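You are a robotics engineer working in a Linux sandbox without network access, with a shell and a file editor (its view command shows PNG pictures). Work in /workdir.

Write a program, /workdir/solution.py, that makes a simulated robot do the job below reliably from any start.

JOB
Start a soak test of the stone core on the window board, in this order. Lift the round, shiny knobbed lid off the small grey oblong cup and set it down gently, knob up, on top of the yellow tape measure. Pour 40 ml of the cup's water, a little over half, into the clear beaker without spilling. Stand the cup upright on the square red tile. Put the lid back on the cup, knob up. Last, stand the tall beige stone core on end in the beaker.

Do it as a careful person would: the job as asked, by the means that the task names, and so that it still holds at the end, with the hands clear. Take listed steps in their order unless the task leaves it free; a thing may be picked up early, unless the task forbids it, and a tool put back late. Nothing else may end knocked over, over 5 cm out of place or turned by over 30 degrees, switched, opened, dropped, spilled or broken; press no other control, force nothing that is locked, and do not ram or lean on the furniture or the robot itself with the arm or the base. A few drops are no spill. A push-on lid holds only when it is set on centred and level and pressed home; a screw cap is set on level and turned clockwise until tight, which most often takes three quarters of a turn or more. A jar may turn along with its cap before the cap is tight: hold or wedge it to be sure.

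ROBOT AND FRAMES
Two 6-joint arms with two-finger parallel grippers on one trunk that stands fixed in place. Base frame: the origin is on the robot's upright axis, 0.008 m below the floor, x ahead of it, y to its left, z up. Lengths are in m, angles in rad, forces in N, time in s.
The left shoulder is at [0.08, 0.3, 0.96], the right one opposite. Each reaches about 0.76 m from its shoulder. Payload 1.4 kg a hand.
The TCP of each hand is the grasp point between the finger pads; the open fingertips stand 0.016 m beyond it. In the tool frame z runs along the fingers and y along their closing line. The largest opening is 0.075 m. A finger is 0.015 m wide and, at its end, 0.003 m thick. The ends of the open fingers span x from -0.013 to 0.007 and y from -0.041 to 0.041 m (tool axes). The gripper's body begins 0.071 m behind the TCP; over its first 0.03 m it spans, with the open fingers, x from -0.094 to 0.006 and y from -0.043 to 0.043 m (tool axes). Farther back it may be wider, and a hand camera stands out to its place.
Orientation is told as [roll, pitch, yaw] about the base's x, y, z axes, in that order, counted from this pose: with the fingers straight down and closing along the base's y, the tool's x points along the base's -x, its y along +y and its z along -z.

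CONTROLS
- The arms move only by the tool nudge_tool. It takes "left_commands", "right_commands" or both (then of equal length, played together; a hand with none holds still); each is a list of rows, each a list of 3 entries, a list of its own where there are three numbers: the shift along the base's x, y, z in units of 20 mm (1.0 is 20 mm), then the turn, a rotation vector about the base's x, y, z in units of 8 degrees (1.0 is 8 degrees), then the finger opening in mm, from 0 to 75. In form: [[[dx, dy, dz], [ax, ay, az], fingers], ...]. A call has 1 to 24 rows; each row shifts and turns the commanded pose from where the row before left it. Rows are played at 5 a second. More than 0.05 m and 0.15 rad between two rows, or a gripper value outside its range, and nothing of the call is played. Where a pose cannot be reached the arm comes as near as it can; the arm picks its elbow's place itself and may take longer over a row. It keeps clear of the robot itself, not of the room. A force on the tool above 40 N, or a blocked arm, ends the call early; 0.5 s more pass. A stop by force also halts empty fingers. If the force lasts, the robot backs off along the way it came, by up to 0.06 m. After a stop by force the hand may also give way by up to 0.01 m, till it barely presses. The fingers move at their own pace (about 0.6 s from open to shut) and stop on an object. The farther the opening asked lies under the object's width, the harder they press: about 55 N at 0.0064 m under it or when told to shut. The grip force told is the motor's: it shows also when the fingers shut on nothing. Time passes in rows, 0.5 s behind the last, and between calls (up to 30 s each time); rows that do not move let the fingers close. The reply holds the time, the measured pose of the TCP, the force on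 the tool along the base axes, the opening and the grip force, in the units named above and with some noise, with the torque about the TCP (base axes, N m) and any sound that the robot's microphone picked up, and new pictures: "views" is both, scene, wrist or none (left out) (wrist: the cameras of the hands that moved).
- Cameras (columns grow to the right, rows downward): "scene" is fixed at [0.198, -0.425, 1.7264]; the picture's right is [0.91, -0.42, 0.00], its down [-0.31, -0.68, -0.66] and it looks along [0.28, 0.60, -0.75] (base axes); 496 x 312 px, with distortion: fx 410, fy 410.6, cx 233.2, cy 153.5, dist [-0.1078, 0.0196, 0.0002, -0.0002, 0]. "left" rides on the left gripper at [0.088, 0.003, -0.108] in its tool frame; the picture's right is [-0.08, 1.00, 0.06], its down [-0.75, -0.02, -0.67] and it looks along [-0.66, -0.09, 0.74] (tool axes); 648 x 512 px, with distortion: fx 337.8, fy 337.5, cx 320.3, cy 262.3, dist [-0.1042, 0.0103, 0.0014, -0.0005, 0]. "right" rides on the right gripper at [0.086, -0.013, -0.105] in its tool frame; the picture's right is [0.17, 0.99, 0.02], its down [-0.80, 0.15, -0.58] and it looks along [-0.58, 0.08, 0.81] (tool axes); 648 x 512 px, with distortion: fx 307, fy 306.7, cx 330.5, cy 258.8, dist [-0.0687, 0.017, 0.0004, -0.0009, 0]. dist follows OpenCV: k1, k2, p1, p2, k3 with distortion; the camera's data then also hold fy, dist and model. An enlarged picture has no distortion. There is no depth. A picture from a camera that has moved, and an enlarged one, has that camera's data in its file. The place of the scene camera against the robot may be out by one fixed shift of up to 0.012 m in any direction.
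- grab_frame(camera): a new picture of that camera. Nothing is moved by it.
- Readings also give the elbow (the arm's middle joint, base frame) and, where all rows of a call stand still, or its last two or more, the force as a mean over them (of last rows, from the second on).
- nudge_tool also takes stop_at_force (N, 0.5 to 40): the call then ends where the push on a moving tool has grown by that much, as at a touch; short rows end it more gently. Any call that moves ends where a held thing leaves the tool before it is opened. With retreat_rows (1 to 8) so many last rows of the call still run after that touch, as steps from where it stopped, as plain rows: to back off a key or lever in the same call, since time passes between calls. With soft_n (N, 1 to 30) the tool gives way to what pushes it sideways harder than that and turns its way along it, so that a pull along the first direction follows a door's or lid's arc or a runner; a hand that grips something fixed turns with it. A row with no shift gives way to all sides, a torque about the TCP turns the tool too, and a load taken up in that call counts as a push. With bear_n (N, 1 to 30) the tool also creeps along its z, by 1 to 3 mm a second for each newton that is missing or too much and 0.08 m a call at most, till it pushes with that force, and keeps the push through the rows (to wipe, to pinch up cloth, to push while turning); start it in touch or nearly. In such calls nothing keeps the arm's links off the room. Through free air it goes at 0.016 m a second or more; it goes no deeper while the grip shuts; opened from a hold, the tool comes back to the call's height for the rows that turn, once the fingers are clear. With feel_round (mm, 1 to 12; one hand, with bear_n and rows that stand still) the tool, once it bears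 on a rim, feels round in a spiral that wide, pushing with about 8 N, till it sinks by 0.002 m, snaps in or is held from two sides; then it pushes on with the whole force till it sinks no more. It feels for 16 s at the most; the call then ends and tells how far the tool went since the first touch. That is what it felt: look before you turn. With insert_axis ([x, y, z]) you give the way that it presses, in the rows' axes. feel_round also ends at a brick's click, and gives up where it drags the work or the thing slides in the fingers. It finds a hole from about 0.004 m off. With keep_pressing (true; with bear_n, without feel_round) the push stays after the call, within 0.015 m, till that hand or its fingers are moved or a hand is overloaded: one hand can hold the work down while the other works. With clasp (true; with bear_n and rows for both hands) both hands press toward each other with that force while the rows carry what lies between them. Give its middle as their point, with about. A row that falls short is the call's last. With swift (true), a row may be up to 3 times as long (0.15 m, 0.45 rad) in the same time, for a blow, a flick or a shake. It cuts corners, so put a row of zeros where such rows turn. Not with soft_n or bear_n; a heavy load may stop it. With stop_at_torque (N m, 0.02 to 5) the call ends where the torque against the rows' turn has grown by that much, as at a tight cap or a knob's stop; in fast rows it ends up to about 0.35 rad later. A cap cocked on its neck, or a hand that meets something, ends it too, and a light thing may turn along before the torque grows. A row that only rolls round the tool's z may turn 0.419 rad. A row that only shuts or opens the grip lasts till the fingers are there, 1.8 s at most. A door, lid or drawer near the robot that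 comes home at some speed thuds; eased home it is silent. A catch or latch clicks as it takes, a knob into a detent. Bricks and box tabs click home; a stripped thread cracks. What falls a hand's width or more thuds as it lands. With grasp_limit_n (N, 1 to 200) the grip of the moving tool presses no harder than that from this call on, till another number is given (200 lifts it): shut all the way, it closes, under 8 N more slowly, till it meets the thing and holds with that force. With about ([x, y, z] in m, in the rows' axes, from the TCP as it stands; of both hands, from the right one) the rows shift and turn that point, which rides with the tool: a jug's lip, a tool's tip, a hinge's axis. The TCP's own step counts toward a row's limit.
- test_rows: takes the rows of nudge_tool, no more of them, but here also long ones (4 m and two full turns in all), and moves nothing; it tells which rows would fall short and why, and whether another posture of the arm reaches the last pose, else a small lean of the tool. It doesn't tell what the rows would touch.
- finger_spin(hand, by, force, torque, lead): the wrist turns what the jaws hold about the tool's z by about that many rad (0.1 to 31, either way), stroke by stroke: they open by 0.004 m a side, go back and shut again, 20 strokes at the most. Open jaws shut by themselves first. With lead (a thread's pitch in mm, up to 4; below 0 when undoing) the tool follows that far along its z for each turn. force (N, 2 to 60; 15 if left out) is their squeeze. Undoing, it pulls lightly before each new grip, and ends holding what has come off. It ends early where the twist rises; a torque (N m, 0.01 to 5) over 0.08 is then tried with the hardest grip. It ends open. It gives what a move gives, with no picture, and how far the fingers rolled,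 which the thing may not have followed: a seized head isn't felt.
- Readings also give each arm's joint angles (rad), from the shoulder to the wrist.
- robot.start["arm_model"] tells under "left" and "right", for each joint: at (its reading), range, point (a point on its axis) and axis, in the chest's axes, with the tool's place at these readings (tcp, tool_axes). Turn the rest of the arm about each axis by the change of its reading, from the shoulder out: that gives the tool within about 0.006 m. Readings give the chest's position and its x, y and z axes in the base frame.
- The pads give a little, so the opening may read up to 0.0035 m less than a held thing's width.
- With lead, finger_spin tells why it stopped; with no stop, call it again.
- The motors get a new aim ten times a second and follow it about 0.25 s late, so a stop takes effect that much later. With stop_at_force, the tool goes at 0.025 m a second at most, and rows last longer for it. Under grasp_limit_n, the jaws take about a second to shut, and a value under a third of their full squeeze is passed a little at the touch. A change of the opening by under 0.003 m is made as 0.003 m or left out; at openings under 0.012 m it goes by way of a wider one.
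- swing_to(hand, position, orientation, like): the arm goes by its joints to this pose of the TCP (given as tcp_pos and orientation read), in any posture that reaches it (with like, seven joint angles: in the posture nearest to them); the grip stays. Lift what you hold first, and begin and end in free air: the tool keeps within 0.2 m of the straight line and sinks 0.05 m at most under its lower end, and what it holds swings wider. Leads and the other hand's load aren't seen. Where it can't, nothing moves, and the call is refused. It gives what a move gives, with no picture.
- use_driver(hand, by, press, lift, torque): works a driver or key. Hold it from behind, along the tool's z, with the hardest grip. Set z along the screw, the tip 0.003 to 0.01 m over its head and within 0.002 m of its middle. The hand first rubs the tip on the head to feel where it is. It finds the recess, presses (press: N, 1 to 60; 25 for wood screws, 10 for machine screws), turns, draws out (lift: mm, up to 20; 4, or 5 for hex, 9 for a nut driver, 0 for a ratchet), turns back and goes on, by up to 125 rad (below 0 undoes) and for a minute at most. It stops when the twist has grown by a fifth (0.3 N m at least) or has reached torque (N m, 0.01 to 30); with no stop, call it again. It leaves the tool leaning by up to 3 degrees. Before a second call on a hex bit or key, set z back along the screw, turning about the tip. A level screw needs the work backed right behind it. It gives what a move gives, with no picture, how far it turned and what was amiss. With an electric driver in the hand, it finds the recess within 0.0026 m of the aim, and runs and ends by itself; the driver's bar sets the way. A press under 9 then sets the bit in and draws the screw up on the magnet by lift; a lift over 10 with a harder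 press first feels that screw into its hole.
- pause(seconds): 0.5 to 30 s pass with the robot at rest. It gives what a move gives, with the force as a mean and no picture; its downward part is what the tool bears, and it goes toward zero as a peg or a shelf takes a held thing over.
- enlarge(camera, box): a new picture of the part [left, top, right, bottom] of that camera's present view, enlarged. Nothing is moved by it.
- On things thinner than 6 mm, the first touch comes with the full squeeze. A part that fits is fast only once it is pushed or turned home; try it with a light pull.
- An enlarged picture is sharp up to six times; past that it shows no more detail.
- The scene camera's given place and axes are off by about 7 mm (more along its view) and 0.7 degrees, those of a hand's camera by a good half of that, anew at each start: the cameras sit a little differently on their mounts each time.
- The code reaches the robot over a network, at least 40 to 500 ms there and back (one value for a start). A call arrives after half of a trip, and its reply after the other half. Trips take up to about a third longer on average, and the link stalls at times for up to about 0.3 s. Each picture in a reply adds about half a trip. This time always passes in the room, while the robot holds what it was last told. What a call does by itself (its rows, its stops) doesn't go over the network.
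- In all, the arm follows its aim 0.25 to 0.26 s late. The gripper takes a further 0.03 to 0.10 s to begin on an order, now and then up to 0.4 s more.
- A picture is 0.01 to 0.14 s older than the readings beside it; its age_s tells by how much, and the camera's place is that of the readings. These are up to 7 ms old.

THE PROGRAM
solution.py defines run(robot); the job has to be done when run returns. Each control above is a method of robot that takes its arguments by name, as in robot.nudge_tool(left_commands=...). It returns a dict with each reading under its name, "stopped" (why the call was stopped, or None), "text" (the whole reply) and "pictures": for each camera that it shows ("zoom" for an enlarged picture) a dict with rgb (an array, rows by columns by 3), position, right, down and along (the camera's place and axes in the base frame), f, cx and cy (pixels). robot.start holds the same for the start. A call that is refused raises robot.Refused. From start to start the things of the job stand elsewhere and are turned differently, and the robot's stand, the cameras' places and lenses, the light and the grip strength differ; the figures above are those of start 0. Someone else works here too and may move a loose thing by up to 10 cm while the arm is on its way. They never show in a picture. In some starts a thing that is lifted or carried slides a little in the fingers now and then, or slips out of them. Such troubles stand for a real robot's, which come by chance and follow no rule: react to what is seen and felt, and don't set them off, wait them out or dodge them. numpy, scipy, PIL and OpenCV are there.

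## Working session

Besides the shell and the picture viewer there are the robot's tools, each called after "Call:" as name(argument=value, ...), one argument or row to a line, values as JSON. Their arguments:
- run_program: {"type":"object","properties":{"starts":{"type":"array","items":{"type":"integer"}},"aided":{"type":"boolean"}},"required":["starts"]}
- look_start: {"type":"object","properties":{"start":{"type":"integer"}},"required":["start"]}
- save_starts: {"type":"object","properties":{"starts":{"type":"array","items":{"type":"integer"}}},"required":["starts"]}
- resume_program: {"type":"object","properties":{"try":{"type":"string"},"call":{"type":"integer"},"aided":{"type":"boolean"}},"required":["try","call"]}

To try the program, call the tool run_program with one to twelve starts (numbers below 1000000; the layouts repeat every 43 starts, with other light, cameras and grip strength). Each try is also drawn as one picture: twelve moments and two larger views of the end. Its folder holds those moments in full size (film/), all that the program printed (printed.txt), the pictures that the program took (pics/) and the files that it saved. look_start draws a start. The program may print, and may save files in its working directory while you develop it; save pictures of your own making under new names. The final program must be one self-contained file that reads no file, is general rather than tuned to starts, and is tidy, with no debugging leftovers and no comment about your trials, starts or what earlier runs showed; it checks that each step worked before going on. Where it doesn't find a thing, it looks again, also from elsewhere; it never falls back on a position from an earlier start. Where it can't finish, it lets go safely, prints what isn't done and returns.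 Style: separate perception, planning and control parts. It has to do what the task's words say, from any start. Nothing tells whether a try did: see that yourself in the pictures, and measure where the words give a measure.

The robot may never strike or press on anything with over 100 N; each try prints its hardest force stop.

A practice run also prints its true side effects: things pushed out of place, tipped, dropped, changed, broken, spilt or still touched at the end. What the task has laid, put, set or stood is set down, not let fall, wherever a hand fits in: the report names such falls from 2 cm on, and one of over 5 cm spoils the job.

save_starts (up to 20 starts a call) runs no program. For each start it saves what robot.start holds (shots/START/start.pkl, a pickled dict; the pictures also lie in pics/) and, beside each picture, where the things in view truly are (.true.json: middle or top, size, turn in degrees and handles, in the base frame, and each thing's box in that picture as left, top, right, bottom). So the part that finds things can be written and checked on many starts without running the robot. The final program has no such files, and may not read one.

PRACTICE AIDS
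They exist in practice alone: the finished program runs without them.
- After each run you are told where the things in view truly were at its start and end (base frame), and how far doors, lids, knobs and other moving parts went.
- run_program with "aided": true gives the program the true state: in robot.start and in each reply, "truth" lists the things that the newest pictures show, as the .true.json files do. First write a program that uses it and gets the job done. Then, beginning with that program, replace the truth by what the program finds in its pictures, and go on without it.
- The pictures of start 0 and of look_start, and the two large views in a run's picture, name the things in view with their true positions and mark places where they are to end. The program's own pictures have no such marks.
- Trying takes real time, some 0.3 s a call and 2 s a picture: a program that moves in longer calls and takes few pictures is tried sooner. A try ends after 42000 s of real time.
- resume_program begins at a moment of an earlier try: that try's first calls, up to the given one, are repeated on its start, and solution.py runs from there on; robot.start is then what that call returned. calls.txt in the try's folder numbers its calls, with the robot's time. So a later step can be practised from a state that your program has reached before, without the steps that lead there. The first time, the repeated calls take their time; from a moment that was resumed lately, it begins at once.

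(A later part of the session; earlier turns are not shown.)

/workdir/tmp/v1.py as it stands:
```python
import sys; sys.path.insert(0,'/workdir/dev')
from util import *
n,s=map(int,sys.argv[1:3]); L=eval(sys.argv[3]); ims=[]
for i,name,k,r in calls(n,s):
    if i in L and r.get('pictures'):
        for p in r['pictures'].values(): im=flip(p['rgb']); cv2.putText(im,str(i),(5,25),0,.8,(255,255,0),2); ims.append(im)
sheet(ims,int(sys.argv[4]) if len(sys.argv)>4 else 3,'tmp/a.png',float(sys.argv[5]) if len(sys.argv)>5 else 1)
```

Call:
run_program(
  starts=[98,103,113,115,118,137,131,109],
  aided=true,
)

```text
start 98: the program ran to its end; ended at 207 s after 133 calls; force stops 0; side effects: none; picture: runs/024_start98/film.png
truly, at the start (base frame, m): plug middle [0.473, -0.109, 0.958], turned 142.0 degrees; tape measure middle [0.504, 0.096, 0.896], turned -158.0 degrees; gauging cup middle [0.473, -0.109, 0.907], turned 142.0 degrees; test beaker middle [0.657, 0.09, 0.914], turned -77.0 degrees; lifted quarry tile middle [0.595, 0.274, 0.879], turned -88.0 degrees; stone core middle [0.658, -0.065, 0.942], turned 17.0 degrees; yellow card middle [0.463, -0.205, 0.87], its own corners [[0.441, -0.175, 0.87], [0.435, -0.229, 0.87], [0.485, -0.235, 0.87], [0.491, -0.18, 0.87]], 100% lying open; tape measure hook middle [0.466, 0.08, 0.882], slid to -0.0 (shut 0.0, open 0.072); scrap of red barrier tape middle [0.556, -0.267, 0.875], its own corners [[0.476, -0.253, 0.87], [0.484, -0.304, 0.873], [0.635, -0.282, 0.872], [0.628, -0.233, 0.87]], 81% lying open; laser level middle [0.631, 0.549, 0.99], turned -110.0 degrees; laser level head middle [0.636, 0.547, 1.024], turned to 0.0 degrees (shut 0.0, open 360.0)
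truly, at the end (base frame, m): plug middle [0.594, 0.275, 0.978], turned -178.0 degrees; tape measure middle [0.504, 0.096, 0.896], turned -158.0 degrees; gauging cup middle [0.595, 0.275, 0.927], turned -170.0 degrees; test beaker middle [0.657, 0.09, 0.914], turned -77.0 degrees; lifted quarry tile middle [0.595, 0.274, 0.879], turned -88.0 degrees; stone core middle [0.659, 0.089, 0.946], turned -3.0 degrees; yellow card middle [0.463, -0.205, 0.87], its own corners [[0.441, -0.175, 0.87], [0.435, -0.229, 0.87], [0.485, -0.235, 0.87], [0.491, -0.18, 0.87]], 100% lying open; laser level head middle [0.636, 0.547, 1.024], turned to 0.0 degrees (shut 0.0, open 360.0); scrap of red barrier tape middle [0.556, -0.267, 0.875], its own corners [[0.476, -0.253, 0.87], [0.484, -0.304, 0.873], [0.635, -0.282, 0.872], [0.628, -0.233, 0.87]], 81% lying open; laser level middle [0.631, 0.549, 0.99], turned -110.0 degrees
truly, parts that move: tape measure hook slides from 0 (shut) to 72 (open) mm: -0 at the start, -0 to -0 on the way, -0 at the end; laser level head turns from 0 (shut) to 360 (open) degrees: 0 at the start, 0 to 0 on the way, 0 at the end; laser level power button slides from 0 (shut) to 3 (open) mm: -0 at the start, -0 to -0 on the way, -0 at the end; front window right casement turns from 0 (shut) to 75 (open) degrees: 0 at the start, 0 to 0 on the way, 0 at the end
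Done: find the things
Done: set the lid on the tape measure
Poured 37.4 ml of 71.3 ml.
Done: pour 40 ml into the beaker and stand the cup on the tile
Done: put the lid back on the cup
Done: stand the core in the beaker
Done: check that all still stands in its place

start 103: the program ran to its end; ended at 266 s after 170 calls; force stops 0; side effects: none; picture: runs/024_start103/film.png
truly, at the start (base frame, m): plug middle [0.478, -0.09, 0.951], turned 42.0 degrees; tape measure middle [0.517, 0.047, 0.889], turned -179.0 degrees; gauging cup middle [0.478, -0.09, 0.9], turned 42.0 degrees; test beaker middle [0.584, 0.149, 0.907], turned 166.0 degrees; lifted quarry tile middle [0.605, 0.333, 0.872], turned 112.0 degrees; stone core middle [0.63, -0.053, 0.935], turned 94.0 degrees; yellow card middle [0.469, -0.194, 0.863], its own corners [[0.447, -0.164, 0.862], [0.442, -0.219, 0.862], [0.492, -0.223, 0.862], [0.497, -0.168, 0.862]], 100% lying open; scrap of red barrier tape middle [0.563, -0.255, 0.868], its own corners [[0.483, -0.242, 0.862], [0.492, -0.293, 0.866], [0.642, -0.268, 0.864], [0.635, -0.219, 0.862]], 81% lying open; tape measure hook middle [0.476, 0.046, 0.874], slid to -0.0 (shut 0.0, open 0.071); laser level power button middle [0.56, 0.585, 0.904], slid to -0.0 (shut 0.0, open 0.003); laser level middle [0.624, 0.563, 0.983], turned -109.0 degrees
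truly, at the end (base frame, m): plug middle [0.614, 0.333, 0.971], turned 81.0 degrees; tape measure middle [0.517, 0.047, 0.889], turned -179.0 degrees; gauging cup middle [0.613, 0.334, 0.92], turned 1.0 degrees; test beaker middle [0.584, 0.149, 0.907], turned 166.0 degrees; lifted quarry tile middle [0.605, 0.333, 0.872], turned 112.0 degrees; stone core middle [0.587, 0.15, 0.939], turned 74.0 degrees; laser level power button middle [0.56, 0.585, 0.904], slid to -0.0 (shut 0.0, open 0.003); yellow card middle [0.469, -0.194, 0.863], its own corners [[0.447, -0.164, 0.862], [0.442, -0.219, 0.862], [0.492, -0.223, 0.862], [0.497, -0.168, 0.862]], 100% lying open; laser level head middle [0.628, 0.562, 1.017], turned to 0.0 degrees (shut 0.0, open 360.0); laser level middle [0.624, 0.563, 0.983], turned -109.0 degrees
truly, parts that move: tape measure hook slides from 0 (shut) to 71 (open) mm: -0 at the start, -0 to -0 on the way, -0 at the end; laser level power button slides from 0 (shut) to 3 (open) mm: -0 at the start, -0 to -0 on the way, -0 at the end; laser level head turns from 0 (shut) to 360 (open) degrees: 0 at the start, 0 to 0 on the way, 0 at the end; front window right casement turns from 0 (shut) to 75 (open) degrees: 0 at the start, 0 to 0 on the way, 0 at the end
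Done: find the things
Done: set the lid on the tape measure
Poured 40.4 ml of 71.3 ml.
Done: pour 40 ml into the beaker and stand the cup on the tile
Done: put the lid back on the cup
Done: stand the core in the beaker
Done: check that all still stands in its place

start 113: the program ran to its end; ended at 677 s after 267 calls; force stops 0; side effects: none; picture: runs/024_start113/film.png
truly, at the start (base frame, m): plug middle [0.472, 0.015, 0.958], turned 159.0 degrees; tape measure middle [0.359, 0.065, 0.898], turned -86.0 degrees; gauging cup middle [0.472, 0.015, 0.907], turned 159.0 degrees; test beaker middle [0.501, 0.128, 0.915], turned 175.0 degrees; lifted quarry tile middle [0.458, 0.397, 0.88], turned 10.0 degrees; stone core middle [0.5, -0.151, 0.942], turned 136.0 degrees; scrap of red barrier tape middle [0.43, -0.228, 0.876], its own corners [[0.35, -0.22, 0.87], [0.361, -0.27, 0.874], [0.51, -0.238, 0.872], [0.5, -0.189, 0.87]], 81% lying open; yellow card middle [0.334, -0.172, 0.871], its own corners [[0.31, -0.144, 0.87], [0.308, -0.199, 0.87], [0.358, -0.2, 0.87], [0.36, -0.146, 0.87]], 100% lying open; tape measure hook middle [0.362, 0.023, 0.883], slid to -0.0 (shut 0.0, open 0.074); laser level middle [0.45, 0.591, 0.991], turned -106.0 degrees; laser level power button middle [0.385, 0.61, 0.912], slid to -0.0 (shut 0.0, open 0.003); offcut of red cord middle [0.405, 0.701, 0.875]
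truly, at the end (base frame, m): plug middle [0.472, 0.015, 0.958], turned 159.0 degrees; tape measure middle [0.359, 0.065, 0.898], turned -86.0 degrees; gauging cup middle [0.472, 0.015, 0.907], turned 159.0 degrees; test beaker middle [0.501, 0.128, 0.915], turned 175.0 degrees; lifted quarry tile middle [0.458, 0.397, 0.88], turned 10.0 degrees; stone core middle [0.5, -0.151, 0.942], turned 136.0 degrees; laser level power button middle [0.385, 0.61, 0.912], slid to -0.0 (shut 0.0, open 0.003); laser level middle [0.45, 0.591, 0.991], turned -106.0 degrees; yellow card middle [0.334, -0.172, 0.871], its own corners [[0.31, -0.144, 0.87], [0.308, -0.199, 0.87], [0.358, -0.2, 0.87], [0.36, -0.146, 0.87]], 100% lying open; scrap of red barrier tape middle [0.43, -0.228, 0.876], its own corners [[0.35, -0.22, 0.87], [0.361, -0.27, 0.874], [0.51, -0.238, 0.872], [0.5, -0.189, 0.87]], 81% lying open; offcut of red cord middle [0.405, 0.701, 0.875]
truly, parts that move: tape measure hook slides from 0 (shut) to 74 (open) mm: -0 at the start, -0 to -0 on the way, -0 at the end; laser level power button slides from 0 (shut) to 3 (open) mm: -0 at the start, -0 to -0 on the way, -0 at the end; laser level head turns from 0 (shut) to 360 (open) degrees: 0 at the start, 0 to 0 on the way, 0 at the end; front window left casement turns from 0 (shut) to 75 (open) degrees: 0 at the start, 0 to 0 on the way, 0 at the end
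Trouble: the lid can't be found
Trouble: the lid can't be found
Trouble: the lid can't be found
Trouble: the lid can't be found
Trouble: the lid can't be found
Trouble: the lid can't be found
Trouble: the lid can't be found
Trouble: the lid can't be found
NOT done: find the things
NOT done: set the lid on the tape measure
NOT done: pour 40 ml into the beaker and stand the cup on the tile
NOT done: put the lid back on the cup
NOT done: stand the core in the beaker
NOT done: check that all still stands in its place

start 115: the program ran to its end; ended at 315 s after 190 calls; force stops 0; side effects: none; picture: runs/024_start115/film.png
truly, at the start (base frame, m): plug middle [0.618, -0.089, 0.957], turned -179.0 degrees; tape measure middle [0.567, -0.003, 0.895], turned -175.0 degrees; gauging cup middle [0.618, -0.089, 0.906], turned -179.0 degrees; test beaker middle [0.574, 0.158, 0.913], turned -146.0 degrees; lifted quarry tile middle [0.651, 0.344, 0.878], turned 28.0 degrees; stone core middle [0.71, -0.023, 0.941], turned -150.0 degrees; yellow card middle [0.55, -0.175, 0.869], its own corners [[0.527, -0.147, 0.868], [0.524, -0.201, 0.868], [0.574, -0.204, 0.868], [0.577, -0.149, 0.868]], 100% lying open; scrap of red barrier tape middle [0.646, -0.233, 0.874], its own corners [[0.565, -0.223, 0.868], [0.576, -0.274, 0.872], [0.725, -0.244, 0.87], [0.716, -0.195, 0.868]], 81% lying open; laser level middle [0.68, 0.586, 0.989], turned -107.0 degrees
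truly, at the end (base frame, m): plug middle [0.655, 0.347, 0.977], turned -141.0 degrees; tape measure middle [0.567, -0.002, 0.895], turned -176.0 degrees; gauging cup middle [0.652, 0.346, 0.926], turned -180.0 degrees; test beaker middle [0.574, 0.158, 0.913], turned -146.0 degrees; lifted quarry tile middle [0.651, 0.344, 0.878], turned 28.0 degrees; stone core middle [0.576, 0.161, 0.945], turned -128.0 degrees
truly, parts that move: tape measure hook slides from 0 (shut) to 73 (open) mm: -0 at the start, -0 to -0 on the way, -0 at the end; laser level head turns from 0 (shut) to 360 (open) degrees: 0 at the start, 0 to 0 on the way, 0 at the end; laser level power button slides from 0 (shut) to 3 (open) mm: -0 at the start, -0 to -0 on the way, -0 at the end; front window right casement turns from 0 (shut) to 75 (open) degrees: 0 at the start, 0 to 0 on the way, 0 at the end
Done: find the things
Done: set the lid on the tape measure
Trouble: the left arm stopped: stopped in row 7 (left hand): the held thing left the tool; the commanded pose is now the measured one
Trouble: no hand can bring the cup to its place
Poured 40.3 ml of 70.6 ml.
Done: pour 40 ml into the beaker and stand the cup on the tile
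Done: put the lid back on the cup
Done: stand the core in the beaker
Done: check that all still stands in its place

start 118: the program ran to its end; ended at 235 s after 155 calls; force stops 0; side effects: none; picture: runs/024_start118/film.png
truly, at the start (base frame, m): plug middle [0.543, 0.009, 0.951], turned -175.0 degrees; tape measure middle [0.405, 0.024, 0.889], turned -77.0 degrees; gauging cup middle [0.543, 0.009, 0.9], turned -175.0 degrees; test beaker middle [0.504, 0.174, 0.907], turned -52.0 degrees; lifted quarry tile middle [0.526, 0.367, 0.872], turned -79.0 degrees; stone core middle [0.541, -0.14, 0.935], turned 52.0 degrees; yellow card middle [0.37, -0.154, 0.863], its own corners [[0.347, -0.125, 0.862], [0.343, -0.18, 0.862], [0.393, -0.184, 0.862], [0.397, -0.129, 0.863]], 100% lying open; scrap of red barrier tape middle [0.464, -0.213, 0.868], its own corners [[0.384, -0.201, 0.863], [0.394, -0.252, 0.866], [0.544, -0.226, 0.866], [0.536, -0.177, 0.862]], 84% lying open; tape measure hook middle [0.414, -0.016, 0.875], slid to -0.0 (shut 0.0, open 0.071); laser level middle [0.514, 0.604, 0.983], turned -108.0 degrees; offcut of red cord middle [0.491, 0.719, 0.867]
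truly, at the end (base frame, m): plug middle [0.524, 0.366, 0.971], turned -144.0 degrees; tape measure middle [0.405, 0.023, 0.889], turned -77.0 degrees; gauging cup middle [0.524, 0.366, 0.92], turned -169.0 degrees; test beaker middle [0.504, 0.174, 0.907], turned -52.0 degrees; lifted quarry tile middle [0.526, 0.367, 0.872], turned -79.0 degrees; stone core middle [0.509, 0.171, 0.939], turned 53.0 degrees; laser level head middle [0.519, 0.603, 1.017], turned to 0.0 degrees (shut 0.0, open 360.0); laser level middle [0.514, 0.604, 0.983], turned -108.0 degrees; yellow card middle [0.37, -0.154, 0.863], its own corners [[0.347, -0.125, 0.862], [0.343, -0.18, 0.862], [0.393, -0.184, 0.862], [0.397, -0.129, 0.863]], 100% lying open; scrap of red barrier tape middle [0.464, -0.213, 0.868], its own corners [[0.384, -0.2, 0.864], [0.393, -0.252, 0.866], [0.544, -0.225, 0.865], [0.536, -0.176, 0.863]], 85% lying open; offcut of red cord middle [0.491, 0.719, 0.867]
truly, parts that move: tape measure hook slides from 0 (shut) to 71 (open) mm: -0 at the start, -0 to -0 on the way, -0 at the end; laser level head turns from 0 (shut) to 360 (open) degrees: 0 at the start, 0 to 0 on the way, 0 at the end; laser level power button slides from 0 (shut) to 3 (open) mm: -0 at the start, -0 to -0 on the way, -0 at the end; front window right casement turns from 0 (shut) to 75 (open) degrees: 0 at the start, 0 to 0 on the way, 0 at the end
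Done: find the things
Done: set the lid on the tape measure
Trouble: there is no room for the hand at the cup
Poured 39.5 ml of 69.8 ml.
Done: pour 40 ml into the beaker and stand the cup on the tile
Done: put the lid back on the cup
Done: stand the core in the beaker
Done: check that all still stands in its place

start 137: the program ran to its end; ended at 245 s after 162 calls; force stops 0; side effects: none; picture: runs/024_start137/film.png
truly, at the start (base frame, m): plug middle [0.522, 0.103, 0.956], turned -130.0 degrees; tape measure middle [0.392, 0.124, 0.895], turned -35.0 degrees; gauging cup middle [0.522, 0.103, 0.905], turned -130.0 degrees; test beaker middle [0.518, 0.232, 0.913], turned 5.0 degrees; lifted quarry tile middle [0.482, 0.367, 0.878], turned -170.0 degrees; stone core middle [0.561, -0.041, 0.94], turned -62.0 degrees; yellow card middle [0.4, -0.075, 0.869], its own corners [[0.375, -0.048, 0.868], [0.376, -0.103, 0.868], [0.426, -0.102, 0.868], [0.425, -0.047, 0.868]], 100% lying open; laser level middle [0.464, 0.695, 0.989], turned -102.0 degrees
truly, at the end (base frame, m): plug middle [0.481, 0.37, 0.976], turned -109.0 degrees; tape measure middle [0.392, 0.124, 0.895], turned -35.0 degrees; gauging cup middle [0.481, 0.369, 0.925], turned -169.0 degrees; test beaker middle [0.518, 0.232, 0.913], turned 5.0 degrees; lifted quarry tile middle [0.482, 0.367, 0.878], turned -170.0 degrees; stone core middle [0.523, 0.23, 0.944], turned -63.0 degrees; laser level middle [0.464, 0.695, 0.989], turned -102.0 degrees
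truly, parts that move: laser level head turns from 0 (shut) to 360 (open) degrees: 0 at the start, 0 to 0 on the way, 0 at the end; front window right casement turns from 0 (shut) to 75 (open) degrees: 0 at the start, 0 to 0 on the way, 0 at the end; tape measure hook slides from 0 (shut) to 73 (open) mm: -0 at the start, -0 to -0 on the way, -0 at the end
Done: find the things
Done: set the lid on the tape measure
Poured 40.4 ml of 71.3 ml.
Done: pour 40 ml into the beaker and stand the cup on the tile
Done: put the lid back on the cup
Done: stand the core in the beaker
Done: check that all still stands in its place

start 131: the program ran to its end; ended at 178 s after 130 calls; force stops 0; side effects: none; picture: runs/024_start131/film.png
truly, at the start (base frame, m): plug middle [0.417, 0.033, 0.945], turned -65.0 degrees; tape measure middle [0.39, 0.157, 0.883], turned -86.0 degrees; gauging cup middle [0.417, 0.033, 0.894], turned -65.0 degrees; test beaker middle [0.459, 0.262, 0.902], turned -169.0 degrees; lifted quarry tile middle [0.385, 0.408, 0.867], turned -83.0 degrees; stone core middle [0.532, 0.031, 0.929], turned -116.0 degrees; laser level head middle [0.392, 0.674, 1.012], turned to 0.0 degrees (shut 0.0, open 360.0); laser level middle [0.387, 0.675, 0.978], turned -100.0 degrees; yellow card middle [0.356, -0.096, 0.858], its own corners [[0.329, -0.071, 0.857], [0.333, -0.126, 0.857], [0.383, -0.122, 0.857], [0.379, -0.067, 0.857]], 100% lying open; scrap of red barrier tape middle [0.458, -0.141, 0.863], its own corners [[0.378, -0.142, 0.857], [0.394, -0.19, 0.861], [0.539, -0.142, 0.859], [0.524, -0.095, 0.857]], 81% lying open
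truly, at the end (base frame, m): plug middle [0.382, 0.409, 0.965], turned -16.0 degrees; tape measure middle [0.39, 0.157, 0.883], turned -86.0 degrees; gauging cup middle [0.383, 0.409, 0.914], turned 10.0 degrees; test beaker middle [0.459, 0.262, 0.902], turned -169.0 degrees; lifted quarry tile middle [0.385, 0.408, 0.867], turned -83.0 degrees; stone core middle [0.461, 0.262, 0.933], turned -126.0 degrees; laser level head middle [0.392, 0.674, 1.012], turned to 0.0 degrees (shut 0.0, open 360.0); laser level middle [0.387, 0.675, 0.978], turned -100.0 degrees
truly, parts that move: laser level head turns from 0 (shut) to 360 (open) degrees: 0 at the start, 0 to 0 on the way, 0 at the end; front window right casement turns from 0 (shut) to 75 (open) degrees: 0 at the start, 0 to 0 on the way, 0 at the end; front window left casement turns from 0 (shut) to 75 (open) degrees: 0 at the start, 0 to 0 on the way, 0 at the end; tape measure hook slides from 0 (shut) to 70 (open) mm: -0 at the start, -0 to -0 on the way, -0 at the end; laser level power button slides from 0 (shut) to 3 (open) mm: -0 at the start, -0 to -0 on the way, -0 at the end
Done: find the things
Done: set the lid on the tape measure
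Poured 39.0 ml of 72.9 ml.
Done: pour 40 ml into the beaker and stand the cup on the tile
Done: put the lid back on the cup
Done: stand the core in the beaker
Done: check that all still stands in its place

start 109: the program ran to its end; ended at 243 s after 161 calls; force stops 0; side effects: none; picture: runs/024_start109/film.png
truly, at the start (base frame, m): plug middle [0.541, -0.007, 0.95], turned -91.0 degrees; tape measure middle [0.575, 0.121, 0.888], turned -14.0 degrees; gauging cup middle [0.541, -0.007, 0.899], turned -91.0 degrees; test beaker middle [0.539, 0.23, 0.907], turned -39.0 degrees; lifted quarry tile middle [0.613, 0.45, 0.871], turned 4.0 degrees; stone core middle [0.663, -0.053, 0.934], turned 103.0 degrees; yellow card middle [0.498, -0.113, 0.862], its own corners [[0.474, -0.085, 0.862], [0.472, -0.14, 0.862], [0.522, -0.142, 0.862], [0.524, -0.087, 0.862]], 100% lying open; scrap of red barrier tape middle [0.594, -0.17, 0.867], its own corners [[0.514, -0.161, 0.862], [0.525, -0.211, 0.866], [0.674, -0.179, 0.864], [0.664, -0.131, 0.862]], 81% lying open; laser level power button middle [0.551, 0.668, 0.903], slid to -0.0 (shut 0.0, open 0.003); laser level middle [0.616, 0.65, 0.982], turned -106.0 degrees
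truly, at the end (base frame, m): plug middle [0.616, 0.451, 0.97], turned -42.0 degrees; tape measure middle [0.576, 0.121, 0.888], turned -14.0 degrees; gauging cup middle [0.616, 0.452, 0.919], turned -1.0 degrees; test beaker middle [0.539, 0.23, 0.907], turned -39.0 degrees; lifted quarry tile middle [0.613, 0.45, 0.871], turned 4.0 degrees; stone core middle [0.544, 0.23, 0.938], turned 123.0 degrees; laser level power button middle [0.551, 0.668, 0.903], slid to -0.0 (shut 0.0, open 0.003); laser level head middle [0.621, 0.648, 1.016], turned to 0.0 degrees (shut 0.0, open 360.0)
truly, parts that move: laser level power button slides from 0 (shut) to 3 (open) mm: -0 at the start, -0 to -0 on the way, -0 at the end; laser level head turns from 0 (shut) to 360 (open) degrees: 0 at the start, 0 to 0 on the way, 0 at the end; front window right casement turns from 0 (shut) to 75 (open) degrees: 0 at the start, 0 to 0 on the way, 0 at the end
Done: find the things
Done: set the lid on the tape measure
Poured 41.1 ml of 71.3 ml.
Done: pour 40 ml into the beaker and stand the cup on the tile
Done: put the lid back on the cup
Done: stand the core in the beaker
Done: check that all still stands in its place
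```

```bash
cd /workdir; head -40 runs/024_start113/trace.txt | cut -c1-190; cat src/30_views* src/35_board*; python3 tmp/v1.py 24 113 '[6,8,10,12,14,16,18,20]' 4 .6
```

```text
[1 1s]    mv r 1 at [ 388 -221 1036] err [-1.6 -0.9 -3.5] [-0.2  0.7 -0.1] open 30.4
[2 3s]    mv r 6 at [ 348 -221 1046] err [-0.5  0.3 -0.6] [ 0.1 -0.1  0.1] open 30.4
[3 6s]    mv r 13 at [ 199 -449 1060] err [-3.3  0.8 -2.4] [-0.1  0.5  0.1] open 30.4
[4 8s]    mv l 6 at [ 300  300 1080] err [ 0.8 -0.2 -0.1] [-0.1  0.1 -0.1] open 75.0
[6 10s]    mv l 6 at [ 340  180 1070] err [ 1.4  0.4 -1.4] [ 0.1 -0.3  0. ] open 75.0
[8 14s]    mv l 12 at [ 390  260 1169] err [-0.5  1.  -0.3] [0.1 0.1 0.3] open 75.0
[10 16s]    mv l 7 at [ 300  200 1070] err [-0.4 -0.7 -1.1] [-0.3  0.   0. ] open 75.0
[12 19s]    mv l 9 at [ 250  130 1140] err [ 0.7  0.5 -0.2] [-0.   0.3  0.1] open 75.0
[14 22s]    mv l 10 at [ 370   89 1080] err [-0.1 -2.1  1.4] [-0.4  0.3 -0.1] open 75.0
[16 24s]    mv l 8 at [ 300  280 1069] err [-0.5 -0.1 -1.4] [0.2 0.4 0.2] open 75.0
[18 30s]    mv l 13 at [ 380   40 1080] err [-0.9  0.8 -0.2] [0.  0.1 0.1] open 75.0
[20 47s]    mv l 10 at [ 116   71 1036] err [ 0.5 -0.5  1.3] [ 0.2 -0.1 -0.1] open 75.0
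[21 47s]      align False [0. 0. 0.] [0. 0. 0.]
[21 47s]    look ?core 100/45 [ 1.4 -6.7  0.1] ?core 89/32 [-4.2  1.5 -0. ] ?core 50/40 [-0.3  0.5 -0.2] ?core 79/34 [-1.3 -1.4  0.1] ?core 53/34 [-2.4  1.9 -0.1] ?core 57/41 [-2.3 -5.4  0. 
[21 47s]      vs truth
[23 56s]    mv l 15 at [297 208 988] err [-0.6  0.7  1.6] [ 0.  -0.1  0.2] open 75.0
[24 56s]      align True [ 0.2 -0.2  0.8] [-0.1 -0.1  0. ]
[24 56s]    look ?core 100/37 [-5.2 -0.5  1.3] ?core 91/29 [5.2 4.5 0.4] ?core 51/43 [-0.   4.   0.1] ?core 52/61 [0.7 5.3 0.1] ?core 66/55 [ 3.4  3.5 -0.2] ?core 98/33 [1.4 0.5 1. ] ?core 6
[24 56s]      vs truth tile [-7 -1  0]
[25 61s]    mv l 5 at [335 285 988] err [ 1.4 -0.1 -1.1] [ 0.   0.4 -0.2] open 75.0
[26 61s]    look ?core 74/36 [-6.5 -3.3  0. ] ?core 64/48 [ 5.8  4.  -0.2] ?core 72/39 [-2.9 -6.4 -0.3] ?core 66/48 [-2.   3.4 -0.2] ?core 57/62 [ 1.   4.  -0.3] ?core 71/34 [-4.2  0.   0.5]
[26 61s]      vs truth tile [-7 -1  0]
[27 66s]    mv l 5 at [ 347  360 1014] err [-0.4 -0.4 -0.2] [-0.   0.2 -0.3] open 75.0
[28 66s]    look ?core 100/38 [ 1.  -0.5  0.1] ?core 100/29 [ 0.9  2.1 -0.1] ?core 60/50 [18.   3.6  0.2] ?core 61/31 [-8.9 -1.1 -0.3] ?core 61/25 [-0.1  0.9  0.3] ?core 60/41 [-2.6  4.4  0.
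[28 66s]      vs truth tile [-9 -2  1]
[29 71s]    mv l 6 at [ 280  433 1091] err [-1.3  0.1 -0.4] [ 0.  -0.3  0. ] open 75.0
[30 71s]      align False [0. 0. 0.] [0. 0. 0.]
[30 71s]    look ?core 63/43 [ 9.8 -1.6  0. ] ?core 100/34 [ 5.9 13.   0.2] ?core 94/36 [-3.9 -0.8  0.4] ?core 100/52 [ 0.5 -4.3  0.1] ?core 100/33 [14.7  9.1 -0.1] ?core 100/31 [-2.2 -8.8  
[30 71s]      vs truth tile [-9 -2  1]
[31 77s]    mv l 9 at [ 236  588 1091] err [-0.7  0.7 -1.7] [-0.2 -0.  -0.1] open 75.0
[32 77s]      align False [0. 0. 0.] [0. 0. 0.]
[32 77s]    look ?core 100/42 [11.2  5.9 -0.4] ?core 80/48 [-5.9 -0.1  0.3] ?core 100/49 [11.8  4.9 -0.3] ?core 81/50 [ 5.7 -0.5 -0.1] ?core 100/43 [ 3.2 -2.9 -0. ] ?core 100/65 [-1.9  4.2  
[32 77s]      vs truth
[33 82s]    mv l 6 at [ 215  706 1091] err [-0.7 -0.4 -0.1] [ 0.1 -0.  -0.1] open 75.0
[34 82s]      align False [0. 0. 0.] [0. 0. 0.]
[34 82s]    look ?core 26/31 [ 3.6 -5.   0.1] ?core 25/5 [-4.9 -3.5  0.2] ?core 28/10 [-2.6  4.4  0.1] ?core 35/28 [ 0.8 21.8 -0.4] ?core 25/29 [-4.8 -1.5 -0. ] ?core 37/25 [-4.5  1.   0. ]
[34 82s]      vs truth
[34 82s] >> left back_off cpu 35
[35 87s]    mv l 8 at [ 185  662 1136] err [-0.5  0.2 -0.4] [-0.1 -0.2  0.1] open 75.0
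[36 88s]    mv r 1 at [ 199 -449 1060] err [-3.2  0.7 -2.4] [-0.3  0.5  0. ] open 30.4
# ======================================================================================
# Perception: pictures, and fitting outlines to their edges
# ======================================================================================

class Lens:
    """A camera's projection."""

    def __init__(self, picture):
        self.focal = np.array([picture["f"], picture.get("fy", picture["f"])], float)
        self.centre = np.array([picture["cx"], picture["cy"]], float) - 0.5
        self.bend = [float(k) for k in picture.get("dist", np.zeros(4))[:4]]
        self.size = np.array(picture["rgb"].shape[1::-1])

    def _distort(self, flat):
        k1, k2, p1, p2 = self.bend
        x, y = flat[..., 0], flat[..., 1]
        r = x * x + y * y
        gain = 1 + r * (k1 + k2 * r)
        return np.stack([x * gain + 2 * p1 * x * y + p2 * (r + 2 * x * x),
                         y * gain + p1 * (r + 2 * y * y) + 2 * p2 * x * y], -1)

    def pixels(self, points):
        """Pixels of points in the camera's frame; what lies behind falls outside the picture."""
        depth = np.maximum(points[..., 2], 0.5 * np.hypot(points[..., 0], points[..., 1]) + 1e-9)
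        flat = self._distort(points[..., :2] / depth[..., None])
        return np.where((depth > points[..., 2])[..., None], -1e3, flat * self.focal + self.centre)

    def rays(self, pixels):
        """The lines of sight through pixels, in the camera's frame."""
        flat = seen = (pixels - self.centre) / self.focal
        for _ in range(10 if any(self.bend) else 0):
            flat = np.clip(flat + seen - self._distort(flat), -2, 2)
        return np.concatenate([flat, np.ones_like(flat[..., :1])], -1)

    def frames(self, pixels, border=3):
        """Whether pixels lie in the picture."""
        return ((pixels >= border) & (pixels < self.size - border)).all(-1)


def camera_pose(picture):
    """The camera's pose as a picture's data give it."""
    axes = np.column_stack([picture["right"], picture["down"], picture["along"]])
    return pose(picture["position"], Rotation.from_matrix(axes).as_matrix())


class View:
    """A picture from a hand's camera, with what is known of that hand."""

    def __init__(self, picture, errors, posture):
        self.rgb = picture["rgb"]
        self.lens = Lens(picture)
        self.given = camera_pose(picture)
        self.errors, self.posture = errors, posture
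        self.place()

    def place(self):
        """Work out the true poses of the camera and its tool from the errors known by now."""
        self.pose, self.tool = self.errors.correct(self.given, self.posture)

    def carried_to(self, tool):
        """The view, as if its tool had this pose."""
        view = copy(self)
        view.pose, view.tool = tool @ inv(self.tool) @ self.pose, tool
        return view

    @property
    def eye(self):
        return self.pose[:3, 3]

    def scale(self, point):
        """Pixels to the metre at a point."""
        return self.lens.focal[0] / norm(point - self.eye)

    @cached_property
    def tones(self):
        """The picture's smoothed logarithm, in which contrasts don't depend on the light."""
        return cv2.GaussianBlur(np.log(self.rgb.astype(np.float32) + 20), (0, 0), 0.7)

    def normals(self, points, tangents):
        """The directions in the picture that lie across edges, to their left."""
        along = self.project(points + 1e-4 * tangents) - self.project(points)
        return along[..., ::-1] * [1, -1] / (norm(along, axis=-1, keepdims=True) + 1e-12)

    def project(self, points):
        return self.lens.pixels((points - self.eye) @ self.pose[:3, :3])

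    def cast(self, rays, height):
        """Where lines of sight meet a level plane."""
        rays = rays @ self.pose[:3, :3].T
        return self.eye + rays * ((self.eye[2] - height) / np.maximum(-rays[..., 2:], 1e-3))

    def sees(self, points, screens=()):
        """Whether points show in the picture, hidden neither by the hand nor by the screens."""
        seen, into_tool = self.lens.frames(self.project(points)), inv(self.tool)
        for solid in screens:
            seen[seen] = ~solid.hides(self.eye, points[seen])
        for solid in hand_solids(round(self.posture.opening, 3)):
            seen[seen] = ~solid.hides(apply(into_tool, self.eye), apply(into_tool, points[seen]))
        return seen


def sample(image, pixels):
    """An image's values at a two-dimensional array of pixels."""
    return cv2.remap(image, pixels.astype(np.float32), None, cv2.INTER_LINEAR,
                     borderMode=cv2.BORDER_REPLICATE)


class EdgeProbe:
    """The picture's edges that lie across an expected outline, near each of its points."""

    STEP = 0.5

    def __init__(self, view, outline, reach):
        points, tangents, shades = outline
        self.view, self.points = view, points
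        self.pixels = view.project(points)
        self.normals = view.normals(points, tangents)
        along = self.normals[:, ::-1] * [1, -1]
        offsets = np.arange(-reach - 1, reach + 1.01, self.STEP)
        spots = self.pixels[:, None] + offsets[:, None] * self.normals[:, None]
        left, middle, right = (sample(view.tones, spots + shift * along[:, None])
                               for shift in (-1.5, 0, 1.5))
        change = np.gradient((left + middle + right) / 3, self.STEP, axis=1)
        across = norm(change, axis=2) * (change.sum(2) * shades[:, None] <= 0)
        askew = norm(right - left, axis=2) / 3
        before, here, after = across[:, :-2], across[:, 1:-1], across[:, 2:]
        peak = (here > before) & (here >= after)
        fine = 0.5 * (after - before) / np.maximum(2 * here - before - after, 1e-9)
        self.offsets = offsets[1:-1] + self.STEP * np.where(peak, fine, 0)
        self.weights = peak * here**2 / (here**2 + 0.03**2 + (3 * askew[:, 1:-1])**2)

    def nearest(self, expected, width):
        """For each point, the offset of the edges near the expected one, and their weight."""
        weights = self.weights * np.exp(-0.5 * ((self.offsets - expected[:, None]) / width)**2)
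        total = weights.sum(1)
        return (weights * self.offsets).sum(1) / (total + 1e-9), total

    def slopes(self, centre, freedoms):
        """How far each point moves across the outline (pixels) with each freedom."""
        moves = freedoms[:, None, :3] + np.cross(freedoms[:, None, 3:], self.points - centre)
        moved = self.view.project(self.points + 1e-3 * moves) - self.pixels
        return (moved * self.normals).sum(-1).T / 1e-3


@dataclass
class Fit:
    """A fitted pose, with three measures from 0 to 1.

    shown: the share of the outline in view. score: how clear and near the edges are along it.
    support: the share of it that has an edge, in the direction where that is least.
    """
    pose: np.ndarray
    shown: float = 0.0
    score: float = 0.0
    support: float = 0.0

    @property
    def merit(self):
        return self.score * self.support

    @classmethod
    def judged(cls, frame, shown, weights, normals):
        borne = normals[weights > 0.15]
        shares = np.linalg.solve(normals.T @ normals + 0.5 * np.eye(2), borne.T @ borne)
        support = np.linalg.eigvals(shares).real.min()
        return cls(frame, shown, np.minimum(weights, 1).mean(), support)


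def doubled(normals):
    """Directions as vectors of twice their angle, which are the same for both ways."""
    x, y = normals[..., 0], normals[..., 1]
    return np.stack([x * x - y * y, 2 * x * y], -1)


def grain(tones, blur):
    """The doubled direction across the edge at each pixel; nearly 1 long where it is clear."""
    tones = cv2.GaussianBlur(tones, (0, 0), blur)
    x, y = (cv2.Scharr(tones, -1, 1 - k, k, scale=blur / 32) for k in (0, 1))
    xx, yy, xy = (cv2.transform(a * b, np.ones((1, 3))) for a, b in ((x, x), (y, y), (x, y)))
    strength = xx + yy + 0.02**2
    return cv2.GaussianBlur(cv2.merge([(xx - yy) / strength, 2 * xy / strength]), (0, 0), blur)


class OutlineFitter:
    """Moves a frame until its outline lies on the edges in some views.

    outline(eye) gives points and tangents in the frame. Each row of freedoms is a step that the
    frame may take, as long as it is likely to be. Screens hide parts of it; None hides nothing.
    """

    def __init__(self, outline, views, freedoms, screens=()):
        self.outline, self.views, self.freedoms, self.screens = outline, views, freedoms, screens

    def fit(self, frame):
        """The best pose as far from the given one as the freedoms let it be."""
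        return max(self.refine(frame), self.refine(self._search(frame)), key=lambda fit: fit.score)

    def _sightings(self, frame):
        for view in self.views:
            points, tangents, shades = self.outline(apply(inv(frame), view.eye))
            points, tangents = apply(frame, points), tangents @ frame[:3, :3].T
            seen = (view.lens.frames(view.project(points)) if self.screens is None
                    else view.sees(points, self.screens))
            if seen.sum() >= 10:
                yield view, (points[seen], tangents[seen], shades[seen]), seen.mean()

    def _search(self, frame):
        """Try many poses, widely at first and then around the best."""
        random, best = np.random.default_rng(0), np.zeros(len(self.freedoms))
        reach = norm(self.freedoms[:, :3], axis=1).max()
        for spread in (1.0, 0.3):
            tries = best + spread * random.standard_normal((400, len(best)))
            moves = nudged(frame, tries @ self.freedoms) @ inv(frame)
            scores = -0.2 * (tries**2).sum(1)
            for view, (points, tangents, _), _ in self._sightings(frame):
                points, tangents = points[::2], tangents[::2]
                blur = max(0.8, spread * reach * view.scale(frame[:3, 3]) / 7)
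                pixels = np.clip(view.project(apply(moves, points)), 0, view.lens.size - 1)
                (left, top), (right, bottom) = np.int32([pixels.min((0, 1)), pixels.max((0, 1))])
                found = sample(grain(view.tones[top:bottom + 2, left:right + 2], blur),
                               pixels - [left, top])
                scores += (found * doubled(view.normals(points, tangents))).sum((1, 2))
            best = tries[scores.argmax()]
        return nudged(frame, best @ self.freedoms)

    def refine(self, frame):
        """Draw each point of the outline to the edges next to it, by least squares."""
        fit, taken = Fit(frame), np.zeros(len(self.freedoms))
        for widths in ((2.5, 2.5, 2, 2, 1.5), (1.5, 1.2, 1, 1, 1)):
            sightings = list(self._sightings(frame))
            if not sightings:
                return fit
            probes = [EdgeProbe(view, outline, 6) for view, outline, _ in sightings]
            slopes = [probe.slopes(frame[:3, 3], self.freedoms) for probe in probes]
            step = np.zeros(len(taken))
            for width in widths:
                matrix, vector, found = np.eye(len(taken)), -taken, []
                for probe, slope in zip(probes, slopes):
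                    offsets, weights = probe.nearest(slope @ step, width)
                    found.append(weights)
                    weights = weights / (weights + 0.3)
                    matrix = matrix + slope.T @ (slope * weights[:, None])
                    vector = vector + slope.T @ (offsets * weights)
                step = np.linalg.solve(matrix, vector)
            frame, taken = nudged(frame, step @ self.freedoms), taken + step
            fit = Fit.judged(frame, max(shown for _, _, shown in sightings), np.concatenate(found),
                             np.vstack([probe.normals for probe in probes]))
        return fit
# ======================================================================================
# Perception: the board's pattern as the measure for cameras and arms
# ======================================================================================

class Chart:
    """A raster of a level plane in front of the robot: columns along x, rows along y."""

    CORNER, EXTENT = np.array([0.22, -0.45]), np.array([0.64, 1.12])

    def __init__(self, step):
        self.step = step
        self.size = tuple(np.round(self.EXTENT / step).astype(int).tolist())

    def places(self, cells, height):
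        """The points at (column, row) pairs."""
        return np.insert(self.CORNER + (cells + 0.5) * self.step, 2, height, axis=-1)

    def cells(self, points):
        """The (column, row) pairs of points."""
        return (points[..., :2] - self.CORNER) / self.step - 0.5

    def plane(self, height):
        """The points of all cells."""
        return self.places(np.dstack(np.meshgrid(*map(np.arange, self.size))), height)

    def draw(self, view, image, height, screens=()):
        """An image of a view as it looks from above on a plane, and where the plane shows."""
        points = Chart(0.008).plane(height)
        steep = view.eye[2] - height > 0.2 * norm(points - view.eye, axis=-1)
        seen = np.float32(steep & view.sees(points, screens))
        pixels = cv2.resize(np.float32(view.project(points)), self.size)
        return sample(image, pixels), cv2.resize(seen, self.size) > 0.999


FINE, COARSE = Chart(0.001), Chart(0.002)


def overhead_grain(views, height):
    """The views' mean grain on a level plane: only edges that lie in it stay sharp."""
    total, count = 0, 0.5
    for view in views:
        tones, seen = COARSE.draw(view, view.tones, height)
        seen = cv2.erode(np.float32(seen), None)[..., None]
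        total, count = total + grain(tones, 0.8) * seen, count + seen
    return total / count


class Pattern:
    """The fine pattern of the board from above, and where it is known."""

    HALF = 10

    def __init__(self, image, known):
        self.image, self.known = image, known

    @classmethod
    def of(cls, view, height, screens=()):
        tones, seen = FINE.draw(view, view.tones.mean(2), height, screens)
        fine = cv2.GaussianBlur(tones, (0, 0), 1) - cv2.GaussianBlur(tones, (0, 0), 4)
        return cls(np.uint8(np.clip(128 + 400 * fine, 0, 255)), seen)

    def match(self, other, reach):
        """Cells of this pattern, and the cells at most reach away where the other shows them."""
        size = 2 * self.HALF + 1
        shared = cv2.erode(np.uint8(self.known & other.known), np.ones((size, size)), borderValue=0)
        stride = max(10, int(np.sqrt(shared.sum() / 400)))
        padded = cv2.copyMakeBorder(other.image, *[reach] * 4, cv2.BORDER_REPLICATE)
        pairs = []
        for y, x in np.argwhere(shared[::stride, ::stride]) * stride - self.HALF:
            peak = self._peak(cv2.matchTemplate(
                padded[y:y + size + 2 * reach, x:x + size + 2 * reach],
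                self.image[y:y + size, x:x + size], cv2.TM_CCOEFF_NORMED))
            if peak is not None:
                pairs.append([[x, y], peak + [x, y] - reach])
        pairs = np.reshape(pairs, (-1, 2, 2)) + self.HALF
        if len(pairs) >= 15:
            agree = cv2.findHomography(pairs[:, 0], pairs[:, 1], cv2.RANSAC, 1.2)[1]
            pairs = pairs[agree.ravel() > 0]
        return (pairs[:, 0], pairs[:, 1]) if len(pairs) >= 15 else None

    @staticmethod
    def _peak(scores):
        _, best, _, (x, y) = cv2.minMaxLoc(scores)
        if best < 0.65 or min(x, y) == 0 or max(x, y) == len(scores) - 1:
            return None
        (a, b, c), (d, e, f), (g, h, i) = scores[y - 1:y + 2, x - 1:x + 2].tolist()
        skew = (c + g - a - i) / 4
        curvature = np.array([[2 * e - d - f, skew], [skew, 2 * e - b - h]])
        least, most = np.linalg.eigvalsh(curvature)
        if least < max(0.01, 0.08 * most):
            return None
        return [x, y] + np.linalg.solve(curvature, [(f - d) / 2, (h - b) / 2])

    def agrees(self, other):
        """Where both patterns show the same."""
        first, second = (np.float32(pattern.image) - 128 for pattern in (self, other))
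        both, one, two = (cv2.blur(a * b, (17, 17))
                          for a, b in ((first, second), (first, first), (second, second)))
        return self.known & other.known & (both > 0.35 * (one + two) + 7)


def estimate(values, covariance, misfit, rounds):
    """Update values and their covariance so that the misfits (rows of two) become small."""
    root, taken = np.linalg.cholesky(covariance), np.zeros(len(values))
    for _ in range(rounds):
        now = values + root @ taken
        errors = misfit(now)
        slopes = np.array([(misfit(now + 1e-3 * step) - errors).ravel() / 1e-3 for step in root.T])
        sizes = norm(errors, axis=1)
        weighted = slopes * np.repeat(1 / (1 + (sizes / np.median(sizes) / 3)**2), 2)
        matrix = np.eye(len(values)) + weighted @ slopes.T
        taken = taken - np.linalg.solve(matrix, taken + weighted @ errors.ravel())
    return values + root @ taken, root @ inv(matrix) @ root.T


def calibrate_mount(views):
    """Find how a hand's camera sits, from the fingers that all its views show alike."""
    view = views[0].carried_to(np.eye(4))
    view.rgb = sum(np.float32(each.rgb) for each in views) / len(views)
    opening = view.posture.opening
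    chains = [chain for edges in FINGER_EDGES for chain in both_fingers(edges, opening)]
    outline = edge_points([(chain[:-1], chain[1:], 0) for chain in chains], 0.0015)
    fit = OutlineFitter(lambda eye: outline, [view], np.eye(6) * 0.004, None).fit(np.eye(4))
    if fit.score < 0.4:
        raise Trouble("the hand's camera doesn't show its fingers")
    mount = inv(fit.pose) @ nudged(np.eye(4), view.errors.values[ArmErrors.MOUNT])
    view.errors.values[ArmErrors.MOUNT] = step_between(np.eye(4), mount)


# From the front edge of the board to the dust sheet before the window.
BOARD_DEPTH = 0.266


class Board:
    """The board's height, pattern and extent, from views of one hand, whose errors come with it."""

    def __init__(self, views, height):
        self.height = height
        errors = views[0].errors
        prior = np.r_[errors.values, height], np.diag(np.r_[errors.SPREAD, 0.04]**2)
        self._adopt(views, prior[0])
        for reach, apart in ((36, 2), (6, len(views))):
            links = self._links(views, reach, apart)
            if len(links) < 4:
                raise Trouble("the window board isn't in sight")
            values, covariance = estimate(*prior, partial(self._misfit, views, links), 5)
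            self._adopt(views, values)
            errors.covariance = covariance[:-1, :-1]
        self.frame = self._corner(views)
        self.pattern = self._mosaic(views)

    def _adopt(self, views, values):
        views[0].errors.values, self.height = values[:-1], values[-1]
        for view in views:
            view.place()

    def _links(self, views, reach, apart):
        """Pairs of views, with rays of the first and pixels of the second to the same spots."""
        patterns, links = [Pattern.of(view, self.height) for view in views], []
        for i, j in combinations(range(len(views)), 2):
            cells = patterns[i].match(patterns[j], reach) if j - i <= apart else None
            if cells:
                first, second = (view.project(FINE.places(spots, self.height))
                                 for view, spots in zip((views[i], views[j]), cells))
                links.append((views[i], views[i].lens.rays(first), views[j], second))
        return links

    def _misfit(self, views, links, values):
        self._adopt(views, values)
        return np.vstack([second.project(first.cast(rays, self.height)) - pixels
                          for first, rays, second, pixels in links]) / 3

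    def _corner(self, views):
        """A frame at the right end of the board's front edge, with y along that edge."""
        edges = overhead_grain(views, self.height)
        xs, ys = np.arange(0.2, 0.65, 0.002), np.arange(-0.5, 0.5, 0.004)
        lines = np.dstack(np.meshgrid(xs, ys, self.height))

        def strengths(rotation):
            found = sample(edges, COARSE.cells(lines @ rotation.T)) @ doubled(rotation[:, 0])
            return cv2.blur(found, (3, 1))

        rotation = max(about(2, np.arange(-15, 15, 0.3) * DEG),
                       key=lambda each: strengths(each).sum(0).max())
        found = strengths(rotation)
        front = found.sum(0).argmax()
        end = np.cumsum(found[:, front] - 0.6).argmin()
        return pose(rotation @ lines[end, front], rotation)

    def covers(self, points, border=0.0):
        """Whether points lie over the board."""
        x, y, _ = np.moveaxis(apply(inv(self.frame), points), -1, 0)
        return (x > border) & (x < BOARD_DEPTH - border) & (y > 0.4 * x + border)

    def _mosaic(self, views):
        """Blend the views where they agree: there the board lies bare."""
        patterns = [Pattern.of(view, self.height) for view in views]
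        votes = np.zeros((len(views), *FINE.size[::-1]), np.uint8)
        for i, j in combinations(range(len(views)), 2):
            votes[[i, j]] += patterns[i].agrees(patterns[j])
        total = votes.sum(0, dtype=np.float32)
        image = sum(np.float32(pattern.image) * count for pattern, count in zip(patterns, votes))
        return Pattern(np.uint8((image + 0.128) / (total + 0.001)),
                       (total >= 2) & self.covers(FINE.plane(self.height)))

    def align(self, view, screens, reach=10):
        """Correct the errors of a view's camera by the part of the board that it shows."""
        view.place()
        cells = self.pattern.match(Pattern.of(view, self.height, screens), reach)
        if cells is None:
            return False
        spots, seeming = (FINE.places(each, self.height) for each in cells)
        pixels, errors = view.project(seeming), view.errors

        def misfit(values):
            errors.values = values
            view.place()
            return (view.project(spots) - pixels) / 2

        errors.values, errors.covariance = estimate(
            errors.values, errors.covariance + np.diag(errors.DRIFT**2), misfit, 3)
        view.place()
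        return TrueTraceback (most recent call last):
  File "/workdir/tmp/v1.py", line 7, in <module>
    sheet(ims,int(sys.argv[4]) if len(sys.argv)>4 else 3,'tmp/a.png',float(sys.argv[5]) if len(sys.argv)>5 else 1)
    ~~~~~^^^^^^^^^^^^^^^^^^^^^^^^^^^^^^^^^^^^^^^^^^^^^^^^^^^^^^^^^^^^^^^^^^^^^^^^^^^^^^^^^^^^^^^^^^^^^^^^^^^^^^^^^
  File "/workdir/dev/util.py", line 14, in sheet
    h=max(i.shape[0] for i in ims); w=max(i.shape[1] for i in ims)
ValueError: max() iterable argument is empty
```

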